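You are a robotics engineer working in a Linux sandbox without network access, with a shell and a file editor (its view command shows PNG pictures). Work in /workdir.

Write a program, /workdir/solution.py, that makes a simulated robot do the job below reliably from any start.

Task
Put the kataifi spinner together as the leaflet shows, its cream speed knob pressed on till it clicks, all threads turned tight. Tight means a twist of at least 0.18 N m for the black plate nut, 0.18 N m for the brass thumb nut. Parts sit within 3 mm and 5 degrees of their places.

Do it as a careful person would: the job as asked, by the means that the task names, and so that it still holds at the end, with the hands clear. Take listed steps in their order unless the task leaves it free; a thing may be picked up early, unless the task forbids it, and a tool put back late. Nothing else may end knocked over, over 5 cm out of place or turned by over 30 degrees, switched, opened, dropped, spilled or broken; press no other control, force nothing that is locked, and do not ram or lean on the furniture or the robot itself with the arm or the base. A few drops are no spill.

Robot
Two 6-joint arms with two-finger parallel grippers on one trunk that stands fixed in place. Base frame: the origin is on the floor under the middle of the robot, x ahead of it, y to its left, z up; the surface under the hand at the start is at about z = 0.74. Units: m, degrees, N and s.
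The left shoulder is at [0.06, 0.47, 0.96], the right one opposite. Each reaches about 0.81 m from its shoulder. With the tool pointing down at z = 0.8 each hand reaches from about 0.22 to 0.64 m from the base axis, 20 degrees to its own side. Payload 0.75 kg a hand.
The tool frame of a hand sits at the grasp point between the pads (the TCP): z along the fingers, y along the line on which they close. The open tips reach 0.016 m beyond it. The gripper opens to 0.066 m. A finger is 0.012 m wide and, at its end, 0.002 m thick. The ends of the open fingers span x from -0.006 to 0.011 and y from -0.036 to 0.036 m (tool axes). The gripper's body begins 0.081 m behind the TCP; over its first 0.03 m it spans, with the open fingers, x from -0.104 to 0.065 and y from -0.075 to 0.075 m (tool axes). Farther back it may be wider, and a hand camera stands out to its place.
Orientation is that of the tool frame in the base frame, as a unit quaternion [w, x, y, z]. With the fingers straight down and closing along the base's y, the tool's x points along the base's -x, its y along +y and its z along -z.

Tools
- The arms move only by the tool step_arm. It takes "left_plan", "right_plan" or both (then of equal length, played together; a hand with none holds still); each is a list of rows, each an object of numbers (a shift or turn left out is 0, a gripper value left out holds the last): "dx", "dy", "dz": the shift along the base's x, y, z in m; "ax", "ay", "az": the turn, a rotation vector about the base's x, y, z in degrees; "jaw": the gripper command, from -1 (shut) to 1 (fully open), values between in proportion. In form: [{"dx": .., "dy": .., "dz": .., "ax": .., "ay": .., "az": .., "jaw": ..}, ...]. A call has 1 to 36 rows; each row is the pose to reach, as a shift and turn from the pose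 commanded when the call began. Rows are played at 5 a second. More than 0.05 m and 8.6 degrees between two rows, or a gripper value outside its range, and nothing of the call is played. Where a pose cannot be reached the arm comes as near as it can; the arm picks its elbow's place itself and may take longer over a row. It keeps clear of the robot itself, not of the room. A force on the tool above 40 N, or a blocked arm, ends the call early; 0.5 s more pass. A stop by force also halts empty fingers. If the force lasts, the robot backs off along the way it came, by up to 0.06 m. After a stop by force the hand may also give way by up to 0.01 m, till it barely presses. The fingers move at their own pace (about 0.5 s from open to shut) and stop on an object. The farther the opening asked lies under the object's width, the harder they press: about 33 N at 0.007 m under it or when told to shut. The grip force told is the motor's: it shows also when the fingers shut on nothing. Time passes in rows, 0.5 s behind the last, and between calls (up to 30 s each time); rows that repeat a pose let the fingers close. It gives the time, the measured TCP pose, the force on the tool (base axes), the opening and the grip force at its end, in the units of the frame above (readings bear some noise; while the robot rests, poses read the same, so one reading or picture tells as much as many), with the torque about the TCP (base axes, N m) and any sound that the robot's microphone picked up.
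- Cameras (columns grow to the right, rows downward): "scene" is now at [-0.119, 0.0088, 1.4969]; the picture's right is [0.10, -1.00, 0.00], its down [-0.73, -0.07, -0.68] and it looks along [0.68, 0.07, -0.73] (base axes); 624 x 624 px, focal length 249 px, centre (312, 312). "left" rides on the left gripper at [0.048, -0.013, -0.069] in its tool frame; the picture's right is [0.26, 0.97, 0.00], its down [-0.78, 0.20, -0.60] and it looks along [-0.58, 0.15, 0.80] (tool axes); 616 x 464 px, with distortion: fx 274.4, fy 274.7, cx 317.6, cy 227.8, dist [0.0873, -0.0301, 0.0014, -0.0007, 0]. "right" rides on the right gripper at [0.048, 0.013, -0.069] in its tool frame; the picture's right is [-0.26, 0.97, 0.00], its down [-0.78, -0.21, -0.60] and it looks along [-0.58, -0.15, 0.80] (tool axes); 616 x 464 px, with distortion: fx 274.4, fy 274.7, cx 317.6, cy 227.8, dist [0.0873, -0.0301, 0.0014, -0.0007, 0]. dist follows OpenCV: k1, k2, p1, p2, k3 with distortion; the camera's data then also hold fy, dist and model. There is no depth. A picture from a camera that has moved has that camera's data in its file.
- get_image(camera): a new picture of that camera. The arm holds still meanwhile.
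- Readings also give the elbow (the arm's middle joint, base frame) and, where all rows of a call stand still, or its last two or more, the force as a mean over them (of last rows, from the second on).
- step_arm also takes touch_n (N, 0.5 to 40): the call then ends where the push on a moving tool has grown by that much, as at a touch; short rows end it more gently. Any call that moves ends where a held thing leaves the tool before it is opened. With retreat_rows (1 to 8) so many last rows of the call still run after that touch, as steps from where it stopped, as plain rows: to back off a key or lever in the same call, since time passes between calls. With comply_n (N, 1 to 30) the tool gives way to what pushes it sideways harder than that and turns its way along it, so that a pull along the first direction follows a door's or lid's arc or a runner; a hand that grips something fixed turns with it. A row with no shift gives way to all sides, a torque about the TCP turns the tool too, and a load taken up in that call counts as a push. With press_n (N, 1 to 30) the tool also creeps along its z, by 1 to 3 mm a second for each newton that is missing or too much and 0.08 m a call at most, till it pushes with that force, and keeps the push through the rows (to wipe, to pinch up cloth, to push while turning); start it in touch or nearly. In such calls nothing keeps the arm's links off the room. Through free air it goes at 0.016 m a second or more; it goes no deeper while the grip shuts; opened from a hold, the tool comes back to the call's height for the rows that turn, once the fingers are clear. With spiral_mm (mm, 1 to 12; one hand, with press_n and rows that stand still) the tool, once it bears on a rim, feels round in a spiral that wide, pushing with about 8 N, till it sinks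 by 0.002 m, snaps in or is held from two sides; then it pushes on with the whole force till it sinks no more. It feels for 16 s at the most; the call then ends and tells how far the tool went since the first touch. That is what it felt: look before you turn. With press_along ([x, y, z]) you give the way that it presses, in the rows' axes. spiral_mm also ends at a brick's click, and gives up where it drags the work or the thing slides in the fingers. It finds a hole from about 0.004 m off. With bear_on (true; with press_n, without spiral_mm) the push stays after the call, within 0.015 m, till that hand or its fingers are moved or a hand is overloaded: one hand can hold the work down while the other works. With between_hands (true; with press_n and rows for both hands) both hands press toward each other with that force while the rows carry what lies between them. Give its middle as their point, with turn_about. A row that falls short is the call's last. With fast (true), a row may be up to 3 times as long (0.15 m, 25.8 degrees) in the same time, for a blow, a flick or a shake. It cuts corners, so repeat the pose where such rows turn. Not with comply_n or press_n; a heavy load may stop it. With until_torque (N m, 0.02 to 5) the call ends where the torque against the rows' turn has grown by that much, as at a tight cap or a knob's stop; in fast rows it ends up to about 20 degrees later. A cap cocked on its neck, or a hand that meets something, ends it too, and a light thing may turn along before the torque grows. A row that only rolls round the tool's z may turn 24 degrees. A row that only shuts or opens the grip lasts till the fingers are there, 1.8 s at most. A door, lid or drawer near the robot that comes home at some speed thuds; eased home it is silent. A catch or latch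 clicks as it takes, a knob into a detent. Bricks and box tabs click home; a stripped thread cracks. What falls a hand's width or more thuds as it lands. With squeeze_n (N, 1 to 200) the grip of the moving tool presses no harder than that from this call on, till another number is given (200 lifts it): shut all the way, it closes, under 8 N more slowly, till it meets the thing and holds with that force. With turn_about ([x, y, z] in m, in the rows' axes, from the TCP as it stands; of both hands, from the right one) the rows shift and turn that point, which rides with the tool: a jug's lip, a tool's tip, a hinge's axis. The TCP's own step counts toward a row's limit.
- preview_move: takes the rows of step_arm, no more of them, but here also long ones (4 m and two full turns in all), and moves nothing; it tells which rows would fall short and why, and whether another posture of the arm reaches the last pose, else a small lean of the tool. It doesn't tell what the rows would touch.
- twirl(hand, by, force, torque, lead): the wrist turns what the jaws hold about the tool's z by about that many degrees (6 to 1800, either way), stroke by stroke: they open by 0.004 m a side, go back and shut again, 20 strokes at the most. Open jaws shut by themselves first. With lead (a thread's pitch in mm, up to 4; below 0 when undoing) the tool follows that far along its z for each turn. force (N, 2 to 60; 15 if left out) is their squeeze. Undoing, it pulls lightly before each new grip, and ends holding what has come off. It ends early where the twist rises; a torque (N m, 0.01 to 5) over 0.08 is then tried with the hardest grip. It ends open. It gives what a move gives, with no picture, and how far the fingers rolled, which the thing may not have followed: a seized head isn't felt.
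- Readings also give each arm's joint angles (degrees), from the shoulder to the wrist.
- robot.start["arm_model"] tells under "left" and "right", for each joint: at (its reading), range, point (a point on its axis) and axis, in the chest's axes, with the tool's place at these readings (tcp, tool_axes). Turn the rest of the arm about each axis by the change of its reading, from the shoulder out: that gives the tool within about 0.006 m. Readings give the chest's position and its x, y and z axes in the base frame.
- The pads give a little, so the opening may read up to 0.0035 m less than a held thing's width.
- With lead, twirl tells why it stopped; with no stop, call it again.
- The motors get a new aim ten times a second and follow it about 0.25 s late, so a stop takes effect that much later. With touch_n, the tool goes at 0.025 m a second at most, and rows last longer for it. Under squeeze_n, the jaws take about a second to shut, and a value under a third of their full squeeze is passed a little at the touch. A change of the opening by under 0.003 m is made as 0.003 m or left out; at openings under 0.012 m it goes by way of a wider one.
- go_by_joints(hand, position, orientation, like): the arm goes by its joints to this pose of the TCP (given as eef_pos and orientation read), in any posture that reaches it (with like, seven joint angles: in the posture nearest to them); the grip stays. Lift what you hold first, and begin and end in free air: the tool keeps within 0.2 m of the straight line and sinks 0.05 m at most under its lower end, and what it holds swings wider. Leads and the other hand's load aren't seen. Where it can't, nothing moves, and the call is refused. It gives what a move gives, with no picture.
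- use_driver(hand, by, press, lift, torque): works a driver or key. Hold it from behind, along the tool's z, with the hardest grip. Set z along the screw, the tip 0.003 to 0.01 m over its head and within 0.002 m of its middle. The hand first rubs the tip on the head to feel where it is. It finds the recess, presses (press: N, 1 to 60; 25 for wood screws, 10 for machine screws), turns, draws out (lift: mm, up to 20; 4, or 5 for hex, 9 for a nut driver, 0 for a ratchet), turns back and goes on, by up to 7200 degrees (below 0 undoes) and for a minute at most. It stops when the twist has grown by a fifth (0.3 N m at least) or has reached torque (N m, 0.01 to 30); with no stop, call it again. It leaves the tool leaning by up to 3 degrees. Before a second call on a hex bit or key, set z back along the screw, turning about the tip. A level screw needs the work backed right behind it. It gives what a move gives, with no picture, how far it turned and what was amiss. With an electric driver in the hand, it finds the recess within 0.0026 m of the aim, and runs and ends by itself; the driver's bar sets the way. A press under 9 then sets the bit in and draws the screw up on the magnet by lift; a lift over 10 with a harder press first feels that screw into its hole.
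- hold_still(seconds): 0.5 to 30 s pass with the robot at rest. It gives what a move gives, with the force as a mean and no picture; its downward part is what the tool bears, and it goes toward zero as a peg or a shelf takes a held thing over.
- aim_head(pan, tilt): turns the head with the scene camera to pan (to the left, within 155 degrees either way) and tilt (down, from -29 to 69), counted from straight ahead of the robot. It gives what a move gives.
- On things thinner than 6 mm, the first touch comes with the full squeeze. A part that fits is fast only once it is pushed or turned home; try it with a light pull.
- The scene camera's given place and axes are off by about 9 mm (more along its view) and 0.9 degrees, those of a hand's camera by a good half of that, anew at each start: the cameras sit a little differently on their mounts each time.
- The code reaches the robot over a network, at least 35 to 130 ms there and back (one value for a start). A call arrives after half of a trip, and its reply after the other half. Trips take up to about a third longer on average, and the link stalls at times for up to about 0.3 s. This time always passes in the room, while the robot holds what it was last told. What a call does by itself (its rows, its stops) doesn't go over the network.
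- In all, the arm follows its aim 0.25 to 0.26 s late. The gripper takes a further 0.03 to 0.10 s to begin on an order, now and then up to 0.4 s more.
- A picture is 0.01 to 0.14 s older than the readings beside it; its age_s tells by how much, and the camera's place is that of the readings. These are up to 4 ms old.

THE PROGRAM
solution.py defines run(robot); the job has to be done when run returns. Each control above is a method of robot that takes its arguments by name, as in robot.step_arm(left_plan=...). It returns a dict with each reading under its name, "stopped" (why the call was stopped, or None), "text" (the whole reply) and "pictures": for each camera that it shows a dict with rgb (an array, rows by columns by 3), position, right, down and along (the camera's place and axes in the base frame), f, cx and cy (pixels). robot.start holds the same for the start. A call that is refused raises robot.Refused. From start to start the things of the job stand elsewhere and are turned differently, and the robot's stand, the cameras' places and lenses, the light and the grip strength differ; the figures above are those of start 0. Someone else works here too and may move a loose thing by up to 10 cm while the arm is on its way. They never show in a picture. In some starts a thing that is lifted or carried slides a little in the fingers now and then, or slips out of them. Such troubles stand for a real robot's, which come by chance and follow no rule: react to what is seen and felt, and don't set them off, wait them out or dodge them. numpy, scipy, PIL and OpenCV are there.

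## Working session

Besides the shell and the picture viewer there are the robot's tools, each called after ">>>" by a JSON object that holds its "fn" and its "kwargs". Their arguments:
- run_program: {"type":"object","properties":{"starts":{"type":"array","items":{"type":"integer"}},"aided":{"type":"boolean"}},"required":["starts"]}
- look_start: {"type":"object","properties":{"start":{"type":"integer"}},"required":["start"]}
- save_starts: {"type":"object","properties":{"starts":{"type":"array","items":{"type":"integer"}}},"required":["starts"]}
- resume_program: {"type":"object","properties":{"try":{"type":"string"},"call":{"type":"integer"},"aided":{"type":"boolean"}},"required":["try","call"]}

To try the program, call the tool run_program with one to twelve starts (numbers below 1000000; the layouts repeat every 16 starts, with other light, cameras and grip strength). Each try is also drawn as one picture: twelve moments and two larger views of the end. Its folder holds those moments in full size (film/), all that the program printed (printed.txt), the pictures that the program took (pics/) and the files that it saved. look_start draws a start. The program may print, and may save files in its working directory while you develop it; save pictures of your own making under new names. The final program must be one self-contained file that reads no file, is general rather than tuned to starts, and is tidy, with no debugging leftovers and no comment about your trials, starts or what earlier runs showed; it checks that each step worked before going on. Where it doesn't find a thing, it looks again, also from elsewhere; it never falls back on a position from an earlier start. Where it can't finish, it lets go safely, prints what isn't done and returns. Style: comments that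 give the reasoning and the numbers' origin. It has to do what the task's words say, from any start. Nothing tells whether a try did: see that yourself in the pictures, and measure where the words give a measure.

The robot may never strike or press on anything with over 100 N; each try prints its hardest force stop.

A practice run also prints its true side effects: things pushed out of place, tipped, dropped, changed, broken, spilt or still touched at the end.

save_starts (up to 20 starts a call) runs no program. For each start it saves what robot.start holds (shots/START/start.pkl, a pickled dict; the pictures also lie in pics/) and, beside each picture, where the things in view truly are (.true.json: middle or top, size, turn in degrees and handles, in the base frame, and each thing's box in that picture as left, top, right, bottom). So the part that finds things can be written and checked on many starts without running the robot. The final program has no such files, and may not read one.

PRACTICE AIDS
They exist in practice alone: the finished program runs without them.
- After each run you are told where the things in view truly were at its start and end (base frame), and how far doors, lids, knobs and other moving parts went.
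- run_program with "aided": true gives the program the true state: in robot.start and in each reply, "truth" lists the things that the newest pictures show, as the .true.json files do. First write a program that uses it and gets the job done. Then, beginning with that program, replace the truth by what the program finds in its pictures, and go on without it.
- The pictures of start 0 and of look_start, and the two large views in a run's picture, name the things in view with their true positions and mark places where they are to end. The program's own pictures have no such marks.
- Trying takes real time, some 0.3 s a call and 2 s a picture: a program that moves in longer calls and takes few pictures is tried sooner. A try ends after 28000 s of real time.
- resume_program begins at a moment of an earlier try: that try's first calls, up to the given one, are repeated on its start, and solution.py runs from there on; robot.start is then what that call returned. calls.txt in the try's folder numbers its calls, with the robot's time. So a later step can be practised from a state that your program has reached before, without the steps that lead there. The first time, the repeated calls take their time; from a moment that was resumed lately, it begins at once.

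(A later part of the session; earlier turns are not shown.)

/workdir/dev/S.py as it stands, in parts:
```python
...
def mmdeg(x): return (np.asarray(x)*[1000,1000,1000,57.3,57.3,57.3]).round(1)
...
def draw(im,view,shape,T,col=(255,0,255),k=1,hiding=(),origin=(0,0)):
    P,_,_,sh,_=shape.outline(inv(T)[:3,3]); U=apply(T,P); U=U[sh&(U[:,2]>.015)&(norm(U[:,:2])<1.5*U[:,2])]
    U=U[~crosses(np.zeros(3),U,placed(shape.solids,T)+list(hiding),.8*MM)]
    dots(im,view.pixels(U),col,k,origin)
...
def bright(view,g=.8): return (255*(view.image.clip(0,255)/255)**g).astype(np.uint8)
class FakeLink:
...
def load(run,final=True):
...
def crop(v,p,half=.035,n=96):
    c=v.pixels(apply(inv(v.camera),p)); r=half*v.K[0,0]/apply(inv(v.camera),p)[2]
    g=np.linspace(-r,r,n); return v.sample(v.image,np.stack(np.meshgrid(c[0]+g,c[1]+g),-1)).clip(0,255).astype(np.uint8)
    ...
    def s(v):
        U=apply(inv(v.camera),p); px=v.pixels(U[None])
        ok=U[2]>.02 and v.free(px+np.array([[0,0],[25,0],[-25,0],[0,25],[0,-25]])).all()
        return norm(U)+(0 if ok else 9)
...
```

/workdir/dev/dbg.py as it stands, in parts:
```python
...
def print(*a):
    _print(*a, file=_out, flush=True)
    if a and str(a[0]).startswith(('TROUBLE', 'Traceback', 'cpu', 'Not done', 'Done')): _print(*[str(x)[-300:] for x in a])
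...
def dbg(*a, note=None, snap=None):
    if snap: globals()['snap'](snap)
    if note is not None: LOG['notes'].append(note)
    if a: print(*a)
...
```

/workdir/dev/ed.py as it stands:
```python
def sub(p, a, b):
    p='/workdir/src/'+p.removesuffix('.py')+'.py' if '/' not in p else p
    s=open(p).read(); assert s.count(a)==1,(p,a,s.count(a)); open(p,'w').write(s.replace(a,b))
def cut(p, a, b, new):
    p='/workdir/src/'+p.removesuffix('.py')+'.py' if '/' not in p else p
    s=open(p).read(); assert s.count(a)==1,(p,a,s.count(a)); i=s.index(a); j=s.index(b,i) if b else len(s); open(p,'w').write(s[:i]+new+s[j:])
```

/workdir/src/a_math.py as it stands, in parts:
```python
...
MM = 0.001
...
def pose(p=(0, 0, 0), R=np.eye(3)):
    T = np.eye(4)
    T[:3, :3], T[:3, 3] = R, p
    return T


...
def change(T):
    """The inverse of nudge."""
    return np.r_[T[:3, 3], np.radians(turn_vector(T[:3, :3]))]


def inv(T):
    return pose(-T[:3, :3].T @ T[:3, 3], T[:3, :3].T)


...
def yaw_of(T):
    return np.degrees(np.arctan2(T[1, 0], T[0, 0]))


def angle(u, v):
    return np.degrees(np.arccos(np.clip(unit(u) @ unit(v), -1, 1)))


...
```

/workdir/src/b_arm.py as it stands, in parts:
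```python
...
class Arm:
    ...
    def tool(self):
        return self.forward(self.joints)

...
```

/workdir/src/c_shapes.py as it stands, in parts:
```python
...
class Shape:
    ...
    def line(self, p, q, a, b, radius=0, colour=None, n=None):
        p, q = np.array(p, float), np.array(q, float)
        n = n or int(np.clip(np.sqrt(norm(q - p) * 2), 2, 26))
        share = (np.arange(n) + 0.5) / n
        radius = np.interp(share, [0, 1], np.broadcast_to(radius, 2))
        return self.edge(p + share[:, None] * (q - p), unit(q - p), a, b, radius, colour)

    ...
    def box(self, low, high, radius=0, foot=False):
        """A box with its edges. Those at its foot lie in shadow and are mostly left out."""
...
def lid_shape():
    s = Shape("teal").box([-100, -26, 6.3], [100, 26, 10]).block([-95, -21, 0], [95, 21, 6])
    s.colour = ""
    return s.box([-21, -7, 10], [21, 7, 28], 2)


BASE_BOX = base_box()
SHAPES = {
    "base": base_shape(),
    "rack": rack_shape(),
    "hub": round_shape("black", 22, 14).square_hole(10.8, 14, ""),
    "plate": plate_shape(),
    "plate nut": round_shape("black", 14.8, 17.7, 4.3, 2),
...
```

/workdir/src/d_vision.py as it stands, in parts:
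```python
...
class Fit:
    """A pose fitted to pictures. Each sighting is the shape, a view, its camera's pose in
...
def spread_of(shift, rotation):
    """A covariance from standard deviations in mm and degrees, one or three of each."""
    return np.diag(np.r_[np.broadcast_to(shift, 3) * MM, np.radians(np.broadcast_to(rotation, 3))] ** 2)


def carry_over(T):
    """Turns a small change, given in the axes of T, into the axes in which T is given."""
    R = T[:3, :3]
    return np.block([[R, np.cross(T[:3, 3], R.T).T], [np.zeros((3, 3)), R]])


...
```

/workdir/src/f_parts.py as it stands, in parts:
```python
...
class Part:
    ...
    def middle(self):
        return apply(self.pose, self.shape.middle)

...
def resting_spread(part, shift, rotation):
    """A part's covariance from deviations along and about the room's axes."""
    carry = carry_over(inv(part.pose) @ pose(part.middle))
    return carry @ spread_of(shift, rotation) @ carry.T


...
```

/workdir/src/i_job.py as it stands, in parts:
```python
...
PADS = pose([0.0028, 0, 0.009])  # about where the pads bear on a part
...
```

```bash
cd /workdir/dev; export OMP_NUM_THREADS=1; python - <<'EOF'
from ed import *
sub('c_shapes','''    s.colour = ""
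    return s.box([-21, -7, 10], [21, 7, 28], 2)
''','''    s.colour = ""
    for k in (-1, 1):  # the handle's ends are all that tells, in the hand, how far the lid has slid lengthwise
        s.line([21 * k, -5, 10], [21 * k, 5, 10], Z, k * X, n=10)
    return s.box([-21, -7, 10], [21, 7, 28], 2)
''')
EOF
cat > t.py <<'EOF'
from S import *
for run in sys.argv[1:]:
    L=load(run)
    for n in L['notes']:
        i,kind,held,old=n
        if kind!='lid': continue
        v=L['view'](i)
        if v.opening>.05: continue
        carry=carry_over(inv(held)@PADS); spread=carry@spread_of([2,.3,2],[.5,2,.5])@carry.T
        sg=[(SHAPES[kind],v,v.mount,())]
        F=[Fit(old@pose(x*MM*X),spread,sg,(5,3,2)) for x in range(-20,21,4)]
        print(run[-2:],i,'lean',round(angle(v.tool[:3,2],-Z)),' '.join(f'{(inv(old)@f.pose)[0,3]/MM:.0f}:{f.count}/{f.total}' for f in F))
EOF
python t.py 024_start47 024_start32 024_start33 024_start38 024_start39
```

```text
47 153 lean 50 -21:18/35 -17:16/35 -12:15/33 -8:18/34 -3:17/31 0:21/34 3:28/35 7:21/34 11:20/37 16:17/35 20:15/36
47 154 lean 50 -20:20/38 -16:20/35 -12:23/37 -8:21/35 -5:25/34 -2:31/36 4:24/35 7:23/36 11:22/37 16:20/35 21:23/38
47 155 lean 52 -20:21/39 -16:24/38 -11:24/37 -7:30/38 -3:30/37 -0:22/38 3:24/40 7:23/38 12:20/41 16:23/40 21:22/39
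47 156 lean 51 -20:21/38 -16:22/38 -11:22/37 -7:31/38 -6:30/37 -2:29/37 4:23/40 8:21/38 12:23/40 16:26/39 20:21/39
47 157 lean 55 -20:19/40 -16:16/38 -12:18/39 -7:21/39 -4:24/39 -1:17/41 4:21/42 8:22/42 11:18/41 16:19/43 20:20/43
32 166 lean 10 -20:14/39 -16:14/41 -12:16/39 -8:19/38 -3:17/39 -0:33/39 2:27/38 9:22/40 12:25/37 16:18/39 20:17/39
32 167 lean 10 -20:14/39 -16:15/41 -12:14/39 -8:14/38 -3:22/39 0:28/39 2:24/38 9:19/40 12:20/38 16:16/39 20:17/39
32 168 lean 10 -20:14/39 -16:15/41 -12:15/39 -8:15/38 -3:23/39 -0:28/39 2:24/38 9:22/40 12:22/38 16:15/39 19:16/39
32 171 lean 30 -21:16/36 -16:15/35 -12:6/36 -7:13/35 -3:13/36 -0:26/33 3:13/33 7:13/35 12:9/36 16:7/31 20:5/25
32 172 lean 30 -21:15/35 -16:15/36 -12:4/34 -7:13/36 -1:18/33 -0:24/33 3:14/33 9:6/35 12:9/36 15:9/34 20:4/25
32 173 lean 31 -20:11/35 -17:14/35 -12:6/34 -8:11/36 -3:13/34 -0:25/33 3:12/33 8:11/35 13:9/36 15:8/33 20:6/25
33 158 lean 15 -21:14/40 -16:13/38 -12:12/37 -8:13/36 -4:19/36 -0:28/36 3:17/37 9:17/37 12:21/37 15:19/36 20:12/39
33 159 lean 15 -20:13/40 -16:12/38 -12:14/37 -8:17/36 -4:22/36 -1:33/36 4:22/37 9:14/37 11:19/38 16:15/37 21:15/39
33 160 lean 16 -20:13/40 -16:14/38 -13:17/37 -8:14/36 -4:20/36 0:34/36 3:19/37 8:12/37 12:21/38 16:17/37 21:14/39
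33 163 lean 25 -20:22/40 -16:17/38 -12:13/37 -7:17/38 -2:18/37 -0:26/37 4:17/37 7:13/37 12:12/38 16:9/37 20:9/37
33 164 lean 25 -21:18/40 -16:16/39 -12:9/37 -7:13/39 -2:17/37 0:20/37 3:13/37 8:12/37 12:12/38 17:10/39 20:8/37
33 165 lean 26 -21:18/39 -17:17/39 -12:9/37 -8:10/39 -2:15/37 0:19/37 4:13/37 7:12/36 12:14/38 16:11/38 20:8/37
38 164 lean 15 -20:13/39 -14:24/39 -13:22/38 -8:14/38 -3:21/39 0:35/39 3:20/38 8:12/36 12:11/37 16:12/38 20:12/39
38 165 lean 15 -20:10/39 -16:15/40 -12:16/38 -8:13/38 -2:21/38 0:31/39 4:20/38 8:11/37 13:12/38 16:13/38 20:10/39
38 166 lean 15 -20:10/41 -16:14/40 -12:17/38 -8:11/38 -4:19/39 0:29/39 3:25/38 8:11/37 12:9/37 16:12/38 19:11/38
39 195 lean 15 -20:18/37 -17:23/36 -12:23/37 -9:18/38 -3:21/37 -0:28/39 3:22/38 8:18/38 12:18/38 16:16/38 20:18/39
39 196 lean 15 -21:16/37 -17:22/38 -13:21/36 -7:23/38 -3:19/38 0:34/38 4:20/38 8:20/38 12:19/39 16:17/38 20:17/40
39 197 lean 15 -20:19/38 -16:19/37 -12:17/37 -7:16/38 -3:19/38 0:34/38 4:22/38 8:18/37 12:19/39 16:17/38 20:14/38
```

```bash
cd /workdir/dev; export OMP_NUM_THREADS=1; cat > t.py <<'EOF'
from S import *
L=load('024_start35'); st=[s for s in L['snaps'] if s[0]==214][0][2]; P=[Part(p['kind'],p['pose']) for p in st['parts']]
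me=[p for p in P if p.kind=='plate'][0]; print(me.pose, angle(me.pose[:3,2],Z)); print([(p.kind,p.middle.round(3).tolist(),round(yaw_of(p.pose))) for p in P if p.kind in('rack','base')])
ims=[]
for i in (58,88):
    v=L['view'](i); im=bright(v).copy()
    for p in P: draw(im,v,p.shape,inv(v.camera)@p.pose,(255,0,255) if p is me else (0,255,255))
    ims.append(im)
    f=Fit(me.pose,resting_spread(me,[6,6,3],[2,2,5]),[(me.shape,v,v.camera,())],(20,14,9,6,3,2)); print(f.share,f.total,mmdeg(change(inv(me.pose)@f.pose)))
cv2.imwrite('v/a.png',np.hstack(ims)[...,::-1])
EOF
python t.py
```

```text
[[ 0.99 -0.   -0.11  0.38]
 [-0.    1.   -0.   -0.05]
 [ 0.11  0.    0.99  0.79]
 [ 0.    0.    0.    1.  ]] 6.125091519820667
[('base', [0.532, -0.112, 0.816], -88), ('rack', [0.339, -0.105, 0.759], 89)]
0.7444444444444445 90 [ 3.8 -7.  -1.5 -1.  -1.  -1. ]
0.0 14 [0. 0. 0. 0. 0. 0.]
```

View /workdir/dev/v/a.png

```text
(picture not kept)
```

```bash
cd /workdir; python - <<'EOF'
import re,glob
for f in sorted(glob.glob('runs/024_*/dbg.txt')):
    kind=None; out=[]; prev=''
    for l in open(f):
        m=re.match(r'pick (\D+?) (left|right)',l)
        if m: kind=m[1]; k=0
        m=re.match(r'   in hand (\d+) (\S+) (\d+) \[(.*)\]',l)
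        if m:
            x=[float(v) for v in m[4].split()]; k+=1
            if not prev.startswith('      at') and (max(abs(x[0]),abs(x[2]))>2.8 or abs(x[4])>4 or float(m[2])<.45): out.append(f'{kind}#{k}@{m[1]} {m[2]} x{x[0]} z{x[2]} p{x[4]}')
        prev=l
    print(f[9:16],'; '.join(out))
EOF
grep -c "stopped in row\|first touch" runs/024_*/dbg.txt | tr '\n' ' '; grep -h ">>" runs/024_*/dbg.txt | grep -v "first touch\|torque\|heard: snap" | sed 's/.*>> [0-9]* [0-9.]*//' | cut -c1-150 | sed 's/[0-9.-]\+/N/g' | sort | uniq -c | sort -rn | head
```

```text
start32 
start33 nozzle#1@105 0.45 x-0.6 z-2.6 p5.8; nozzle#2@106 0.53 x-0.6 z2.4 p-10.6; rack#2@112 0.76 x2.6 z4.3 p0.3
start34 nozzle#2@91 0.44 x0.3 z-0.6 p1.2
start35 
start37 
start38 
start39 hub#1@44 0.66 x0.4 z-0.4 p4.1; nozzle#2@128 0.37 x-0.1 z-0.2 p-0.2
start40 
start43 plate#2@43 0.76 x2.2 z5.6 p0.4
start44 bar#2@84 0.76 x-1.9 z4.9 p0.3
start46 
start47 bar#2@68 0.79 x3.1 z1.9 p0.1; nozzle#2@86 0.34 x-0.2 z0.3 p0.8; lid#2@154 0.88 x0.7 z6.0 p0.1
runs/024_start32/dbg.txt:15 runs/024_start33/dbg.txt:14 runs/024_start34/dbg.txt:16 runs/024_start35/dbg.txt:0 runs/024_start37/dbg.txt:5 runs/024_start38/dbg.txt:17 runs/024_start39/dbg.txt:6 runs/024_start40/dbg.txt:2 runs/024_start43/dbg.txt:11 runs/024_start44/dbg.txt:16 runs/024_start46/dbg.txt:12 runs/024_start47/dbg.txt:12       1  step_arm left hand out of reach, approached as far as the arm can: row N (row N: the arm can't take that pose from this posture; short by N m and N
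```

```bash
cd /workdir; grep "^choose\|^pick\|^shove\|^search\|LOST\|TROUBLE" runs/024_start37/dbg.txt | cut -c1-130 | sed -n '12,75p'
```

```text
pick sleeve right 0.0 lean 10 cam low [ 67.  40.  74. -11.  65.  88.] 38
choose bar 6.7 ('right', 'hopper', 'aside')
pick hopper right 0.0 lean 10 cam low [ 20.  26. 108.  -6.  36.  22.] 66
choose bar 1.7 ('right', 'bar', 'direct')
pick bar right 1.7 lean 40 cam low [  38.   31.  125. -111.   25.  143.] 56
choose nozzle 0.9 ('left', 'nozzle', 'direct')
pick nozzle left 0.9 lean 17 cam high [-49.  33. 107. -25.  43. -70.] 30
choose nozzle 2.1 ('right', 'nozzle', 'direct')
pick nozzle right 2.4 lean 12 cam low [  43.   36.   98.   10.   54. -140.] 30
choose nozzle 4.3 ('left', 'nozzle', 'direct')
pick nozzle left 4.3 lean 9 cam high [ -56.   43.   84.    1.   44. -105.] 30
choose nozzle 7.3 ('left', 'rack', 'aside')
pick rack left 0.2 lean 20 cam low [-63.  45.  77. -14.  40.  36.] 64
choose nozzle 4.0 ('left', 'nozzle', 'direct')
pick nozzle left 4.0 lean 19 cam high [ -59.   46.   80.  -22.   59. -139.] 22
choose nozzle 5.3 ('right', 'nozzle', 'direct')
pick nozzle right 5.1 lean 9 cam high [ 52.  32. 107.  -9.  34. 140.] 22
choose nozzle inf None
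shove nozzle right 0.029999999999999995 [ 59.  40.  96. -31.  17.   0.] 0.001048496248533426 (np.float64(4.0), 16)
   LOST nozzle [ 0.37 -0.01  0.75]
search ['nozzle'] [ 0.23 -0.15] [0.51 0.13] 8
choose nozzle inf None
shove nozzle right 0.029999999999999995 [ 59.  40.  97. -32.  17.   2.] 0.004 (np.float64(4.0), 16)
   LOST nozzle [ 0.37 -0.    0.74]
search ['nozzle'] [ 0.23 -0.14] [0.51 0.14] 8
search ['nozzle'] [ 0.21 -0.6 ] [0.69 0.56] 4
   LOST hopper [ 0.55 -0.38  0.77]
choose nozzle inf None
shove nozzle right 0.029999999999999995 [  58.   45.   82.   -7.   39. -114.] 0.004 (np.float64(4.0), 16)
   LOST nozzle [ 0.36 -0.    0.74]
search ['nozzle'] [ 0.22 -0.14] [0.5  0.14] 8
choose nozzle inf None
shove nozzle right 0.029999999999999995 [  58.   45.   82.   -7.   39. -113.] 0.004 (np.float64(4.0), 16)
   LOST nozzle [ 0.36 -0.    0.75]
search ['nozzle'] [ 0.22 -0.14] [0.5  0.14] 8
choose nozzle inf None
shove nozzle right 0.029999999999999995 [58. 45. 82. -7. 39. 67.] 0.004 (np.float64(4.0), 16)
   LOST nozzle [ 0.36 -0.    0.75]
search ['nozzle'] [ 0.22 -0.14] [0.5  0.14] 8
choose nozzle inf None
shove nozzle right 0.029999999999999995 [58. 45. 82. -7. 39. 67.] 0.004 (np.float64(4.0), 16)
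   LOST nozzle [ 0.36 -0.    0.74]
search ['nozzle'] [ 0.22 -0.14] [0.5  0.14] 8
choose nozzle inf None
shove nozzle right 0.029999999999999995 [58. 45. 82. -7. 39. 67.] 0.004 (np.float64(4.0), 16)
   LOST nozzle [ 0.36 -0.    0.75]
search ['nozzle'] [ 0.22 -0.14] [0.5  0.14] 8
choose nozzle inf None
shove nozzle right 0.029999999999999995 [59. 45. 82. -7. 39. 67.] 0.004 (np.float64(4.0), 16)
   LOST nozzle [ 0.36 -0.    0.75]
search ['nozzle'] [ 0.22 -0.14] [0.5  0.14] 8
choose nozzle inf None
shove nozzle right 0.029999999999999995 [  59.   44.   86.  -14.   30. -107.] 0.003932247680373369 (np.float64(10.0), 8)
   LOST nozzle [ 0.36 -0.    0.75]
search ['nozzle'] [ 0.22 -0.14] [0.5  0.14] 8
choose nozzle inf None
shove nozzle right 0.029999999999999995 [59. 45. 81. -7. 40. 67.] 0.004 (np.float64(4.0), 16)
   LOST nozzle [0.36 0.   0.74]
search ['nozzle'] [ 0.22 -0.14] [0.5  0.14] 8
choose nozzle inf None
shove nozzle right 0.029999999999999995 [ 59.  45.  81.  -7.  40. -22.] 0.004 (np.float64(4.0), 16)
   LOST nozzle [0.36 0.   0.75]
search ['nozzle'] [ 0.22 -0.14] [0.5  0.14] 8
choose nozzle inf None
```

```bash
cd /workdir/dev; export OMP_NUM_THREADS=1; grep -n -B2 "^shove" ../runs/024_start37/dbg.txt | grep confirm | cut -c1-100 | head -8;  cat > t.py <<'EOF'
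from S import *
import re
L=load('024_start37'); txt=open('/workdir/runs/024_start37/dbg.txt').read()
ids=[int(m) for m in re.findall(r'confirm (\d+) .*\n(?:   .*\n)*shove',txt)]; print(ids)
ims=[]
for i in ids[:4]+ids[-2:]:
    v=L['view'](i); ims.append(crop(v,np.array([.365,0,.745]),.06,200))
cv2.imwrite('v/a.png',np.hstack(ims)[...,::-1])
for c in L['calls']:
    t=c[2].get('truth')
    if isinstance(t,list):
        o=[(o['centre'],o['yaw']) for o in t if o['name']=='brass nozzle' and o['centre'][2]<.76 and abs(o['centre'][1])<.02 and o['centre'][0]>.34]
        if o and o!=globals().get('last'): print(o); last=o
EOF
python t.py
```

```text
267-   confirm 112 (0.8, 39, array([ 0.2,  0.1, -0.4,  0.8, -0. , -0.1]))
274-   confirm 118 (0.92, 45, array([ 0.1,  1.4, -0.4,  1.8,  0. , -0.3]))
284-   confirm 139 (0.88, 43, array([ 0.3,  0.1, -0.3,  0.2,  0. , -0. ]))
291-   confirm 144 (0.92, 45, array([ 0.5,  0. , -1.2,  1.1,  0. , -0.2]))
298-   confirm 150 (0.9, 44, array([-0.3,  2.5, -0.5,  2.9,  0. , -0.4]))
305-   confirm 156 (0.92, 45, array([-0.2,  3. , -0.3,  3.9,  0. , -0.5]))
312-   confirm 162 (0.88, 43, array([-0.1,  3.4,  0.4,  5. , -0. , -0.7]))
319-   confirm 168 (0.84, 41, array([-0.3,  2.5, -0.7,  3.1,  0. , -0.4]))
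[112, 118, 139, 144, 150, 156, 162, 168, 174, 180, 186, 192, 197, 212, 217, 223, 229, 235, 240, 245, 250, 256, 262, 267, 272, 294, 299, 305, 310, 315, 321, 326, 331]
[([0.364, -0.009, 0.745], 175.0)]
[([0.36, -0.007, 0.745], 156.0)]
[([0.358, -0.006, 0.745], 149.0)]
[([0.355, -0.004, 0.746], 137.0)]
[([0.353, -0.003, 0.746], 128.0)]
[([0.353, -0.003, 0.745], 128.0)]
[([0.353, -0.003, 0.745], 126.0)]
[([0.351, 0.0, 0.745], 114.0)]
```

View /workdir/dev/v/a.png

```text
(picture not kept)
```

```bash
cd /workdir; grep -v "^==\|      at\|in hand\|stroke\|   base" runs/024_start40/dbg.txt | cut -c1-150 | sed -n '/choose bar/,$p' | head -40; grep "^choose\|^pick\|^shove\|^search\|LOST\|TROUBLE" runs/024_start37/dbg.txt | tail -4
```

```text
choose bar 105 ('right', 'hopper', 'aside')
   confirm 61 (0.98, 243, array([ 0.4, -0. ,  0.1, -0. ,  0. ,  0.1]))
pick hopper right 0.0 lean 10 cam low [32. 41. 80. -8. 51. 42.] 66
   confirm 62 (0.89, 110, array([-1.2,  0.3,  0.2,  0.1,  0.1, -0.1]))
   closed 0.0517 32.0 [ 0.8 -0.4  1.3  0.2  0.2 -0.1]
choose bar 105 ('right', 'thumb nut', 'aside')
   confirm 66 (0.68, 21, array([ 0.2, -0.9, -0.3,  0. , -0. ,  0. ]))
pick thumb nut right 0.0 lean 10 cam low [ 56.  32. 106. -11.  48. 134.] 43
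   confirm 67 (0.94, 29, array([-0.2, -0.5,  0.5,  0. ,  0. , -0. ]))
   closed 0.0256 31.7 [-0.8 -0.1  0.8 -0.2 -0.2  0.5]
choose bar inf None
   confirm 71 (1.0, 156, array([ 0.5,  0.1,  0.7,  0. , -0. , -0. ]))
shove bar right 0.029999999999999995 [ 41.  46.  78.   2.  40. 129.] 0.0017463375155415406 (np.float64(28.0), -16)
   LOST bar [ 0.5  -0.13  0.74]
search ['bar'] [ 0.36 -0.27] [0.64 0.01] 8
choose bar 15.8 ('right', 'hopper', 'aside')
   confirm 96 (0.95, 210, array([-0.2, -0.2,  0.1, -0. ,  0. ,  0.1]))
pick hopper right 1.2 lean 25 cam low [ 36.  29. 108. -33.  26.  62.] 66
   confirm 97 (0.88, 106, array([-0.7, -0.3, -0.4,  0.1,  0. , -0. ]))
   closed 0.0517 32.4 [-0.5 -0.   0.4  0.1 -0.2  0.1]
choose bar inf None
   confirm 101 (0.98, 131, array([ 0. ,  0.8, -0.1, -0. , -0.1, -0. ]))
shove bar right 0.029999999999999995 [31. 63. 45. 21. 78. 69.] 0.0013294664089487096 (np.float64(31.0), 0)
   LOST bar [ 0.5  -0.15  0.75]
search ['bar'] [ 0.36 -0.29] [ 0.64 -0.01] 8
choose bar inf None
TROUBLE found no way to move the bar 
choose bar inf None
TROUBLE found no way to move the bar 
choose bar inf None
TROUBLE found no way to move the bar 
choose bar inf None
TROUBLE found no way to move the bar 
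choose bar inf None
TROUBLE found no way to move the bar 
choose bar inf None
TROUBLE found no way to move the bar 
choose bar inf None
TROUBLE found no way to move the bar 
choose bar inf None
   LOST nozzle [0.36 0.   0.75]
choose rack 0.2 ('left', 'rack', 'direct')
choose rack 0.2 ('left', 'rack', 'direct')
choose rack 0.2 ('left', 'rack', 'direct')
```

View /workdir/runs/024_start40/film.png

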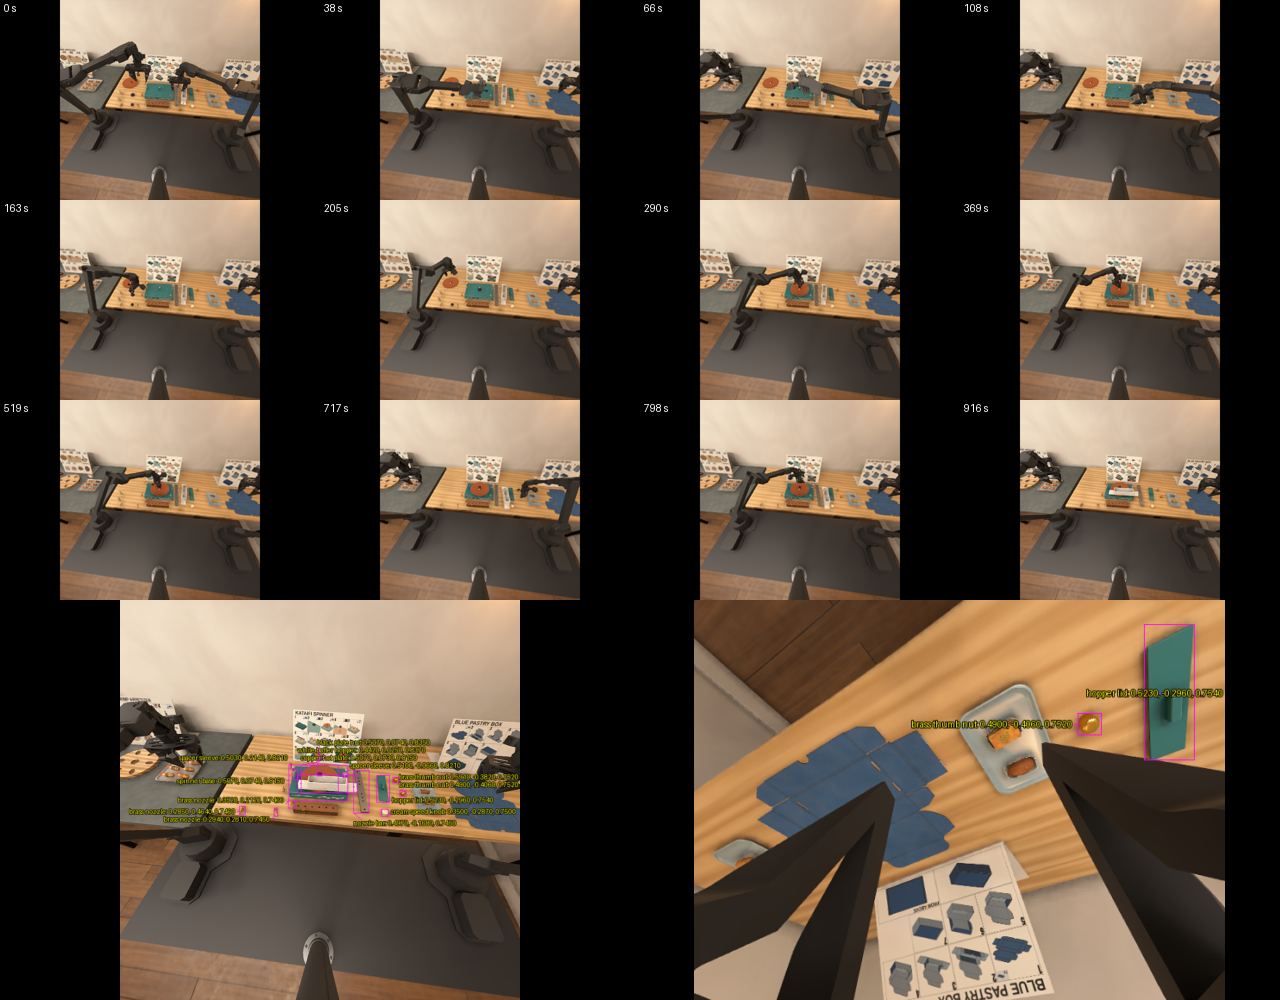

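```bash
cd /workdir; for r in runs/024_start{32,33,34,38,39,43,44,46,47}; do echo "${r: -2} $(sed -n '/choose knob/,$p' $r/dbg.txt | grep "press\|snap\|SEAT" | sed 's/.*heard: snap/SNAP/; s/ *SEAT knob [0-9]* [0-9.]* [0-9]* \[ *[^ ]* *[^ ]* *\([^ ]*\).*/S\1/; s/press_home \([a-z]\)[a-z]* [0-9.]* lean \([0-9]*\).*/\n    \1\2/; s/ *press \([0-9]*\) \[ *\([^ ]*\) *\([^ ]*\) *\([^ ]*\).*\] \[.*, \(.*\)\]/\1:(\2,\3,\4)F\5/' | tr '\n' ' ')"; done
```

```text
32 S1.8      r15 8:(-1.4,0.2,2.4)F11.1 SNAP 16:(-3.5,0.9,4.1)F17.8 S0.1 
33 S1.4      r15 8:(-2.3,0.7,1.5)F11.1 16:(-5.1,1.7,2.9)F17.8 SNAP 23:(-8.,2.5,4.7)F25.6 S-0.1 
34 S0.5      r15 8:(-3.,2.,1.)F11.0 16:(-5.8,3.,2.8)F19.0 23:(-9.4,4.7,4.4)F24.6 SNAP 30:(-17.1,9.5,23.3)F28.9 S-1. 
38 S1.1      r15 8:(-2.,3.6,1.5)F8.9 SNAP 16:(-2.2,4.2,2.6)F17.4 S-0. 
39 S1.5      r15 8:(-0.2,-0.4,1.4)F9.3 SNAP 16:(-0.8,0.3,2.6)F17.0 S0.2 
43 S1.5      r15 8:(-2.5,1.3,1.9)F10.6 16:(-4.6,2.7,3.2)F17.0 23:(-7.7,4.3,4.5)F26.3 30:(-15.,13.4,19.4)F26.2 30:(-18.3,17.7,28.3)F34.8 S1.4 S1.4      r15 8:(-1.2,0.6,1.4)F9.4 SNAP 16:(-2.1,1.,3.2)F17.6 S0.2 
44 S1.6      r15 8:(-0.6,-0.2,1.6)F8.9 SNAP 16:(-0.6,-0.3,2.6)F17.1 S0.4 
46 S1.      r15 8:(-1.3,0.,1.2)F11.3 16:(-2.8,2.,2.3)F17.5 23:(-4.5,3.4,3.1)F26.3 30:(-5.7,4.9,3.7)F35.5 30:(-5.8,5.,3.7)F35.0 S0.9 S0.8      r15 8:(0.1,0.7,0.5)F10.7 16:(-1.7,2.7,1.5)F17.2 23:(-3.1,4.,2.4)F25.8 30:(-5.6,7.1,3.4)F34.6 30:(-5.6,7.2,3.4)F33.9 S0.9 S0.9      r15 8:(-0.5,2.3,0.7)F11.5 16:(-1.8,3.3,1.8)F17.7 23:(-3.3,4.7,2.7)F25.6 30:(-5.8,7.5,4.1)F36.4 30:(-5.9,7.5,4.1)F32.8 S1. S1.1      r15 8:(-1.7,1.9,1.4)F11.6 16:(-2.7,3.,2.2)F18.1 23:(-3.8,4.3,2.8)F25.5 30:(-6.3,7.4,4.2)F34.7 30:(-6.3,7.5,4.2)F33.7 S1. S0.8      r15 8:(0.1,1.8,0.7)F10.7 16:(-1.3,3.7,1.6)F17.6 23:(-1.5,3.9,1.8)F26.1 30:(-4.3,7.1,3.)F36.3 30:(-4.3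,7.2,3.)F33.8 S0.9 S1.6      r15 8:(-3.4,2.6,2.2)F11.1 16:(-5.2,5.2,3.5)F17.5 23:(-7.1,7.,4.6)F26.0 SNAP 30:(-12.,18.,21.3)F27.8 S-0.9 
47 S0.6      l40 8:(0.8,-2.1,1.)F10.1 16:(1.2,-4.3,2.7)F16.3 SNAP 23:(2.1,-12.7,6.6)F19.5 S-1.7 
```

```bash
cd /workdir; ls; wc -l src/*.py solution.py
```

```text
dev
pics
runs
shots
solution.py
src
start0
v
    89 src/a_math.py
   268 src/b_arm.py
   247 src/c_shapes.py
   236 src/d_vision.py
   143 src/e_calib.py
   175 src/f_parts.py
   261 src/g_room.py
   300 src/h_job.py
   305 src/i_job.py
   338 src/j_job.py
  2437 solution.py
  4799 total
```

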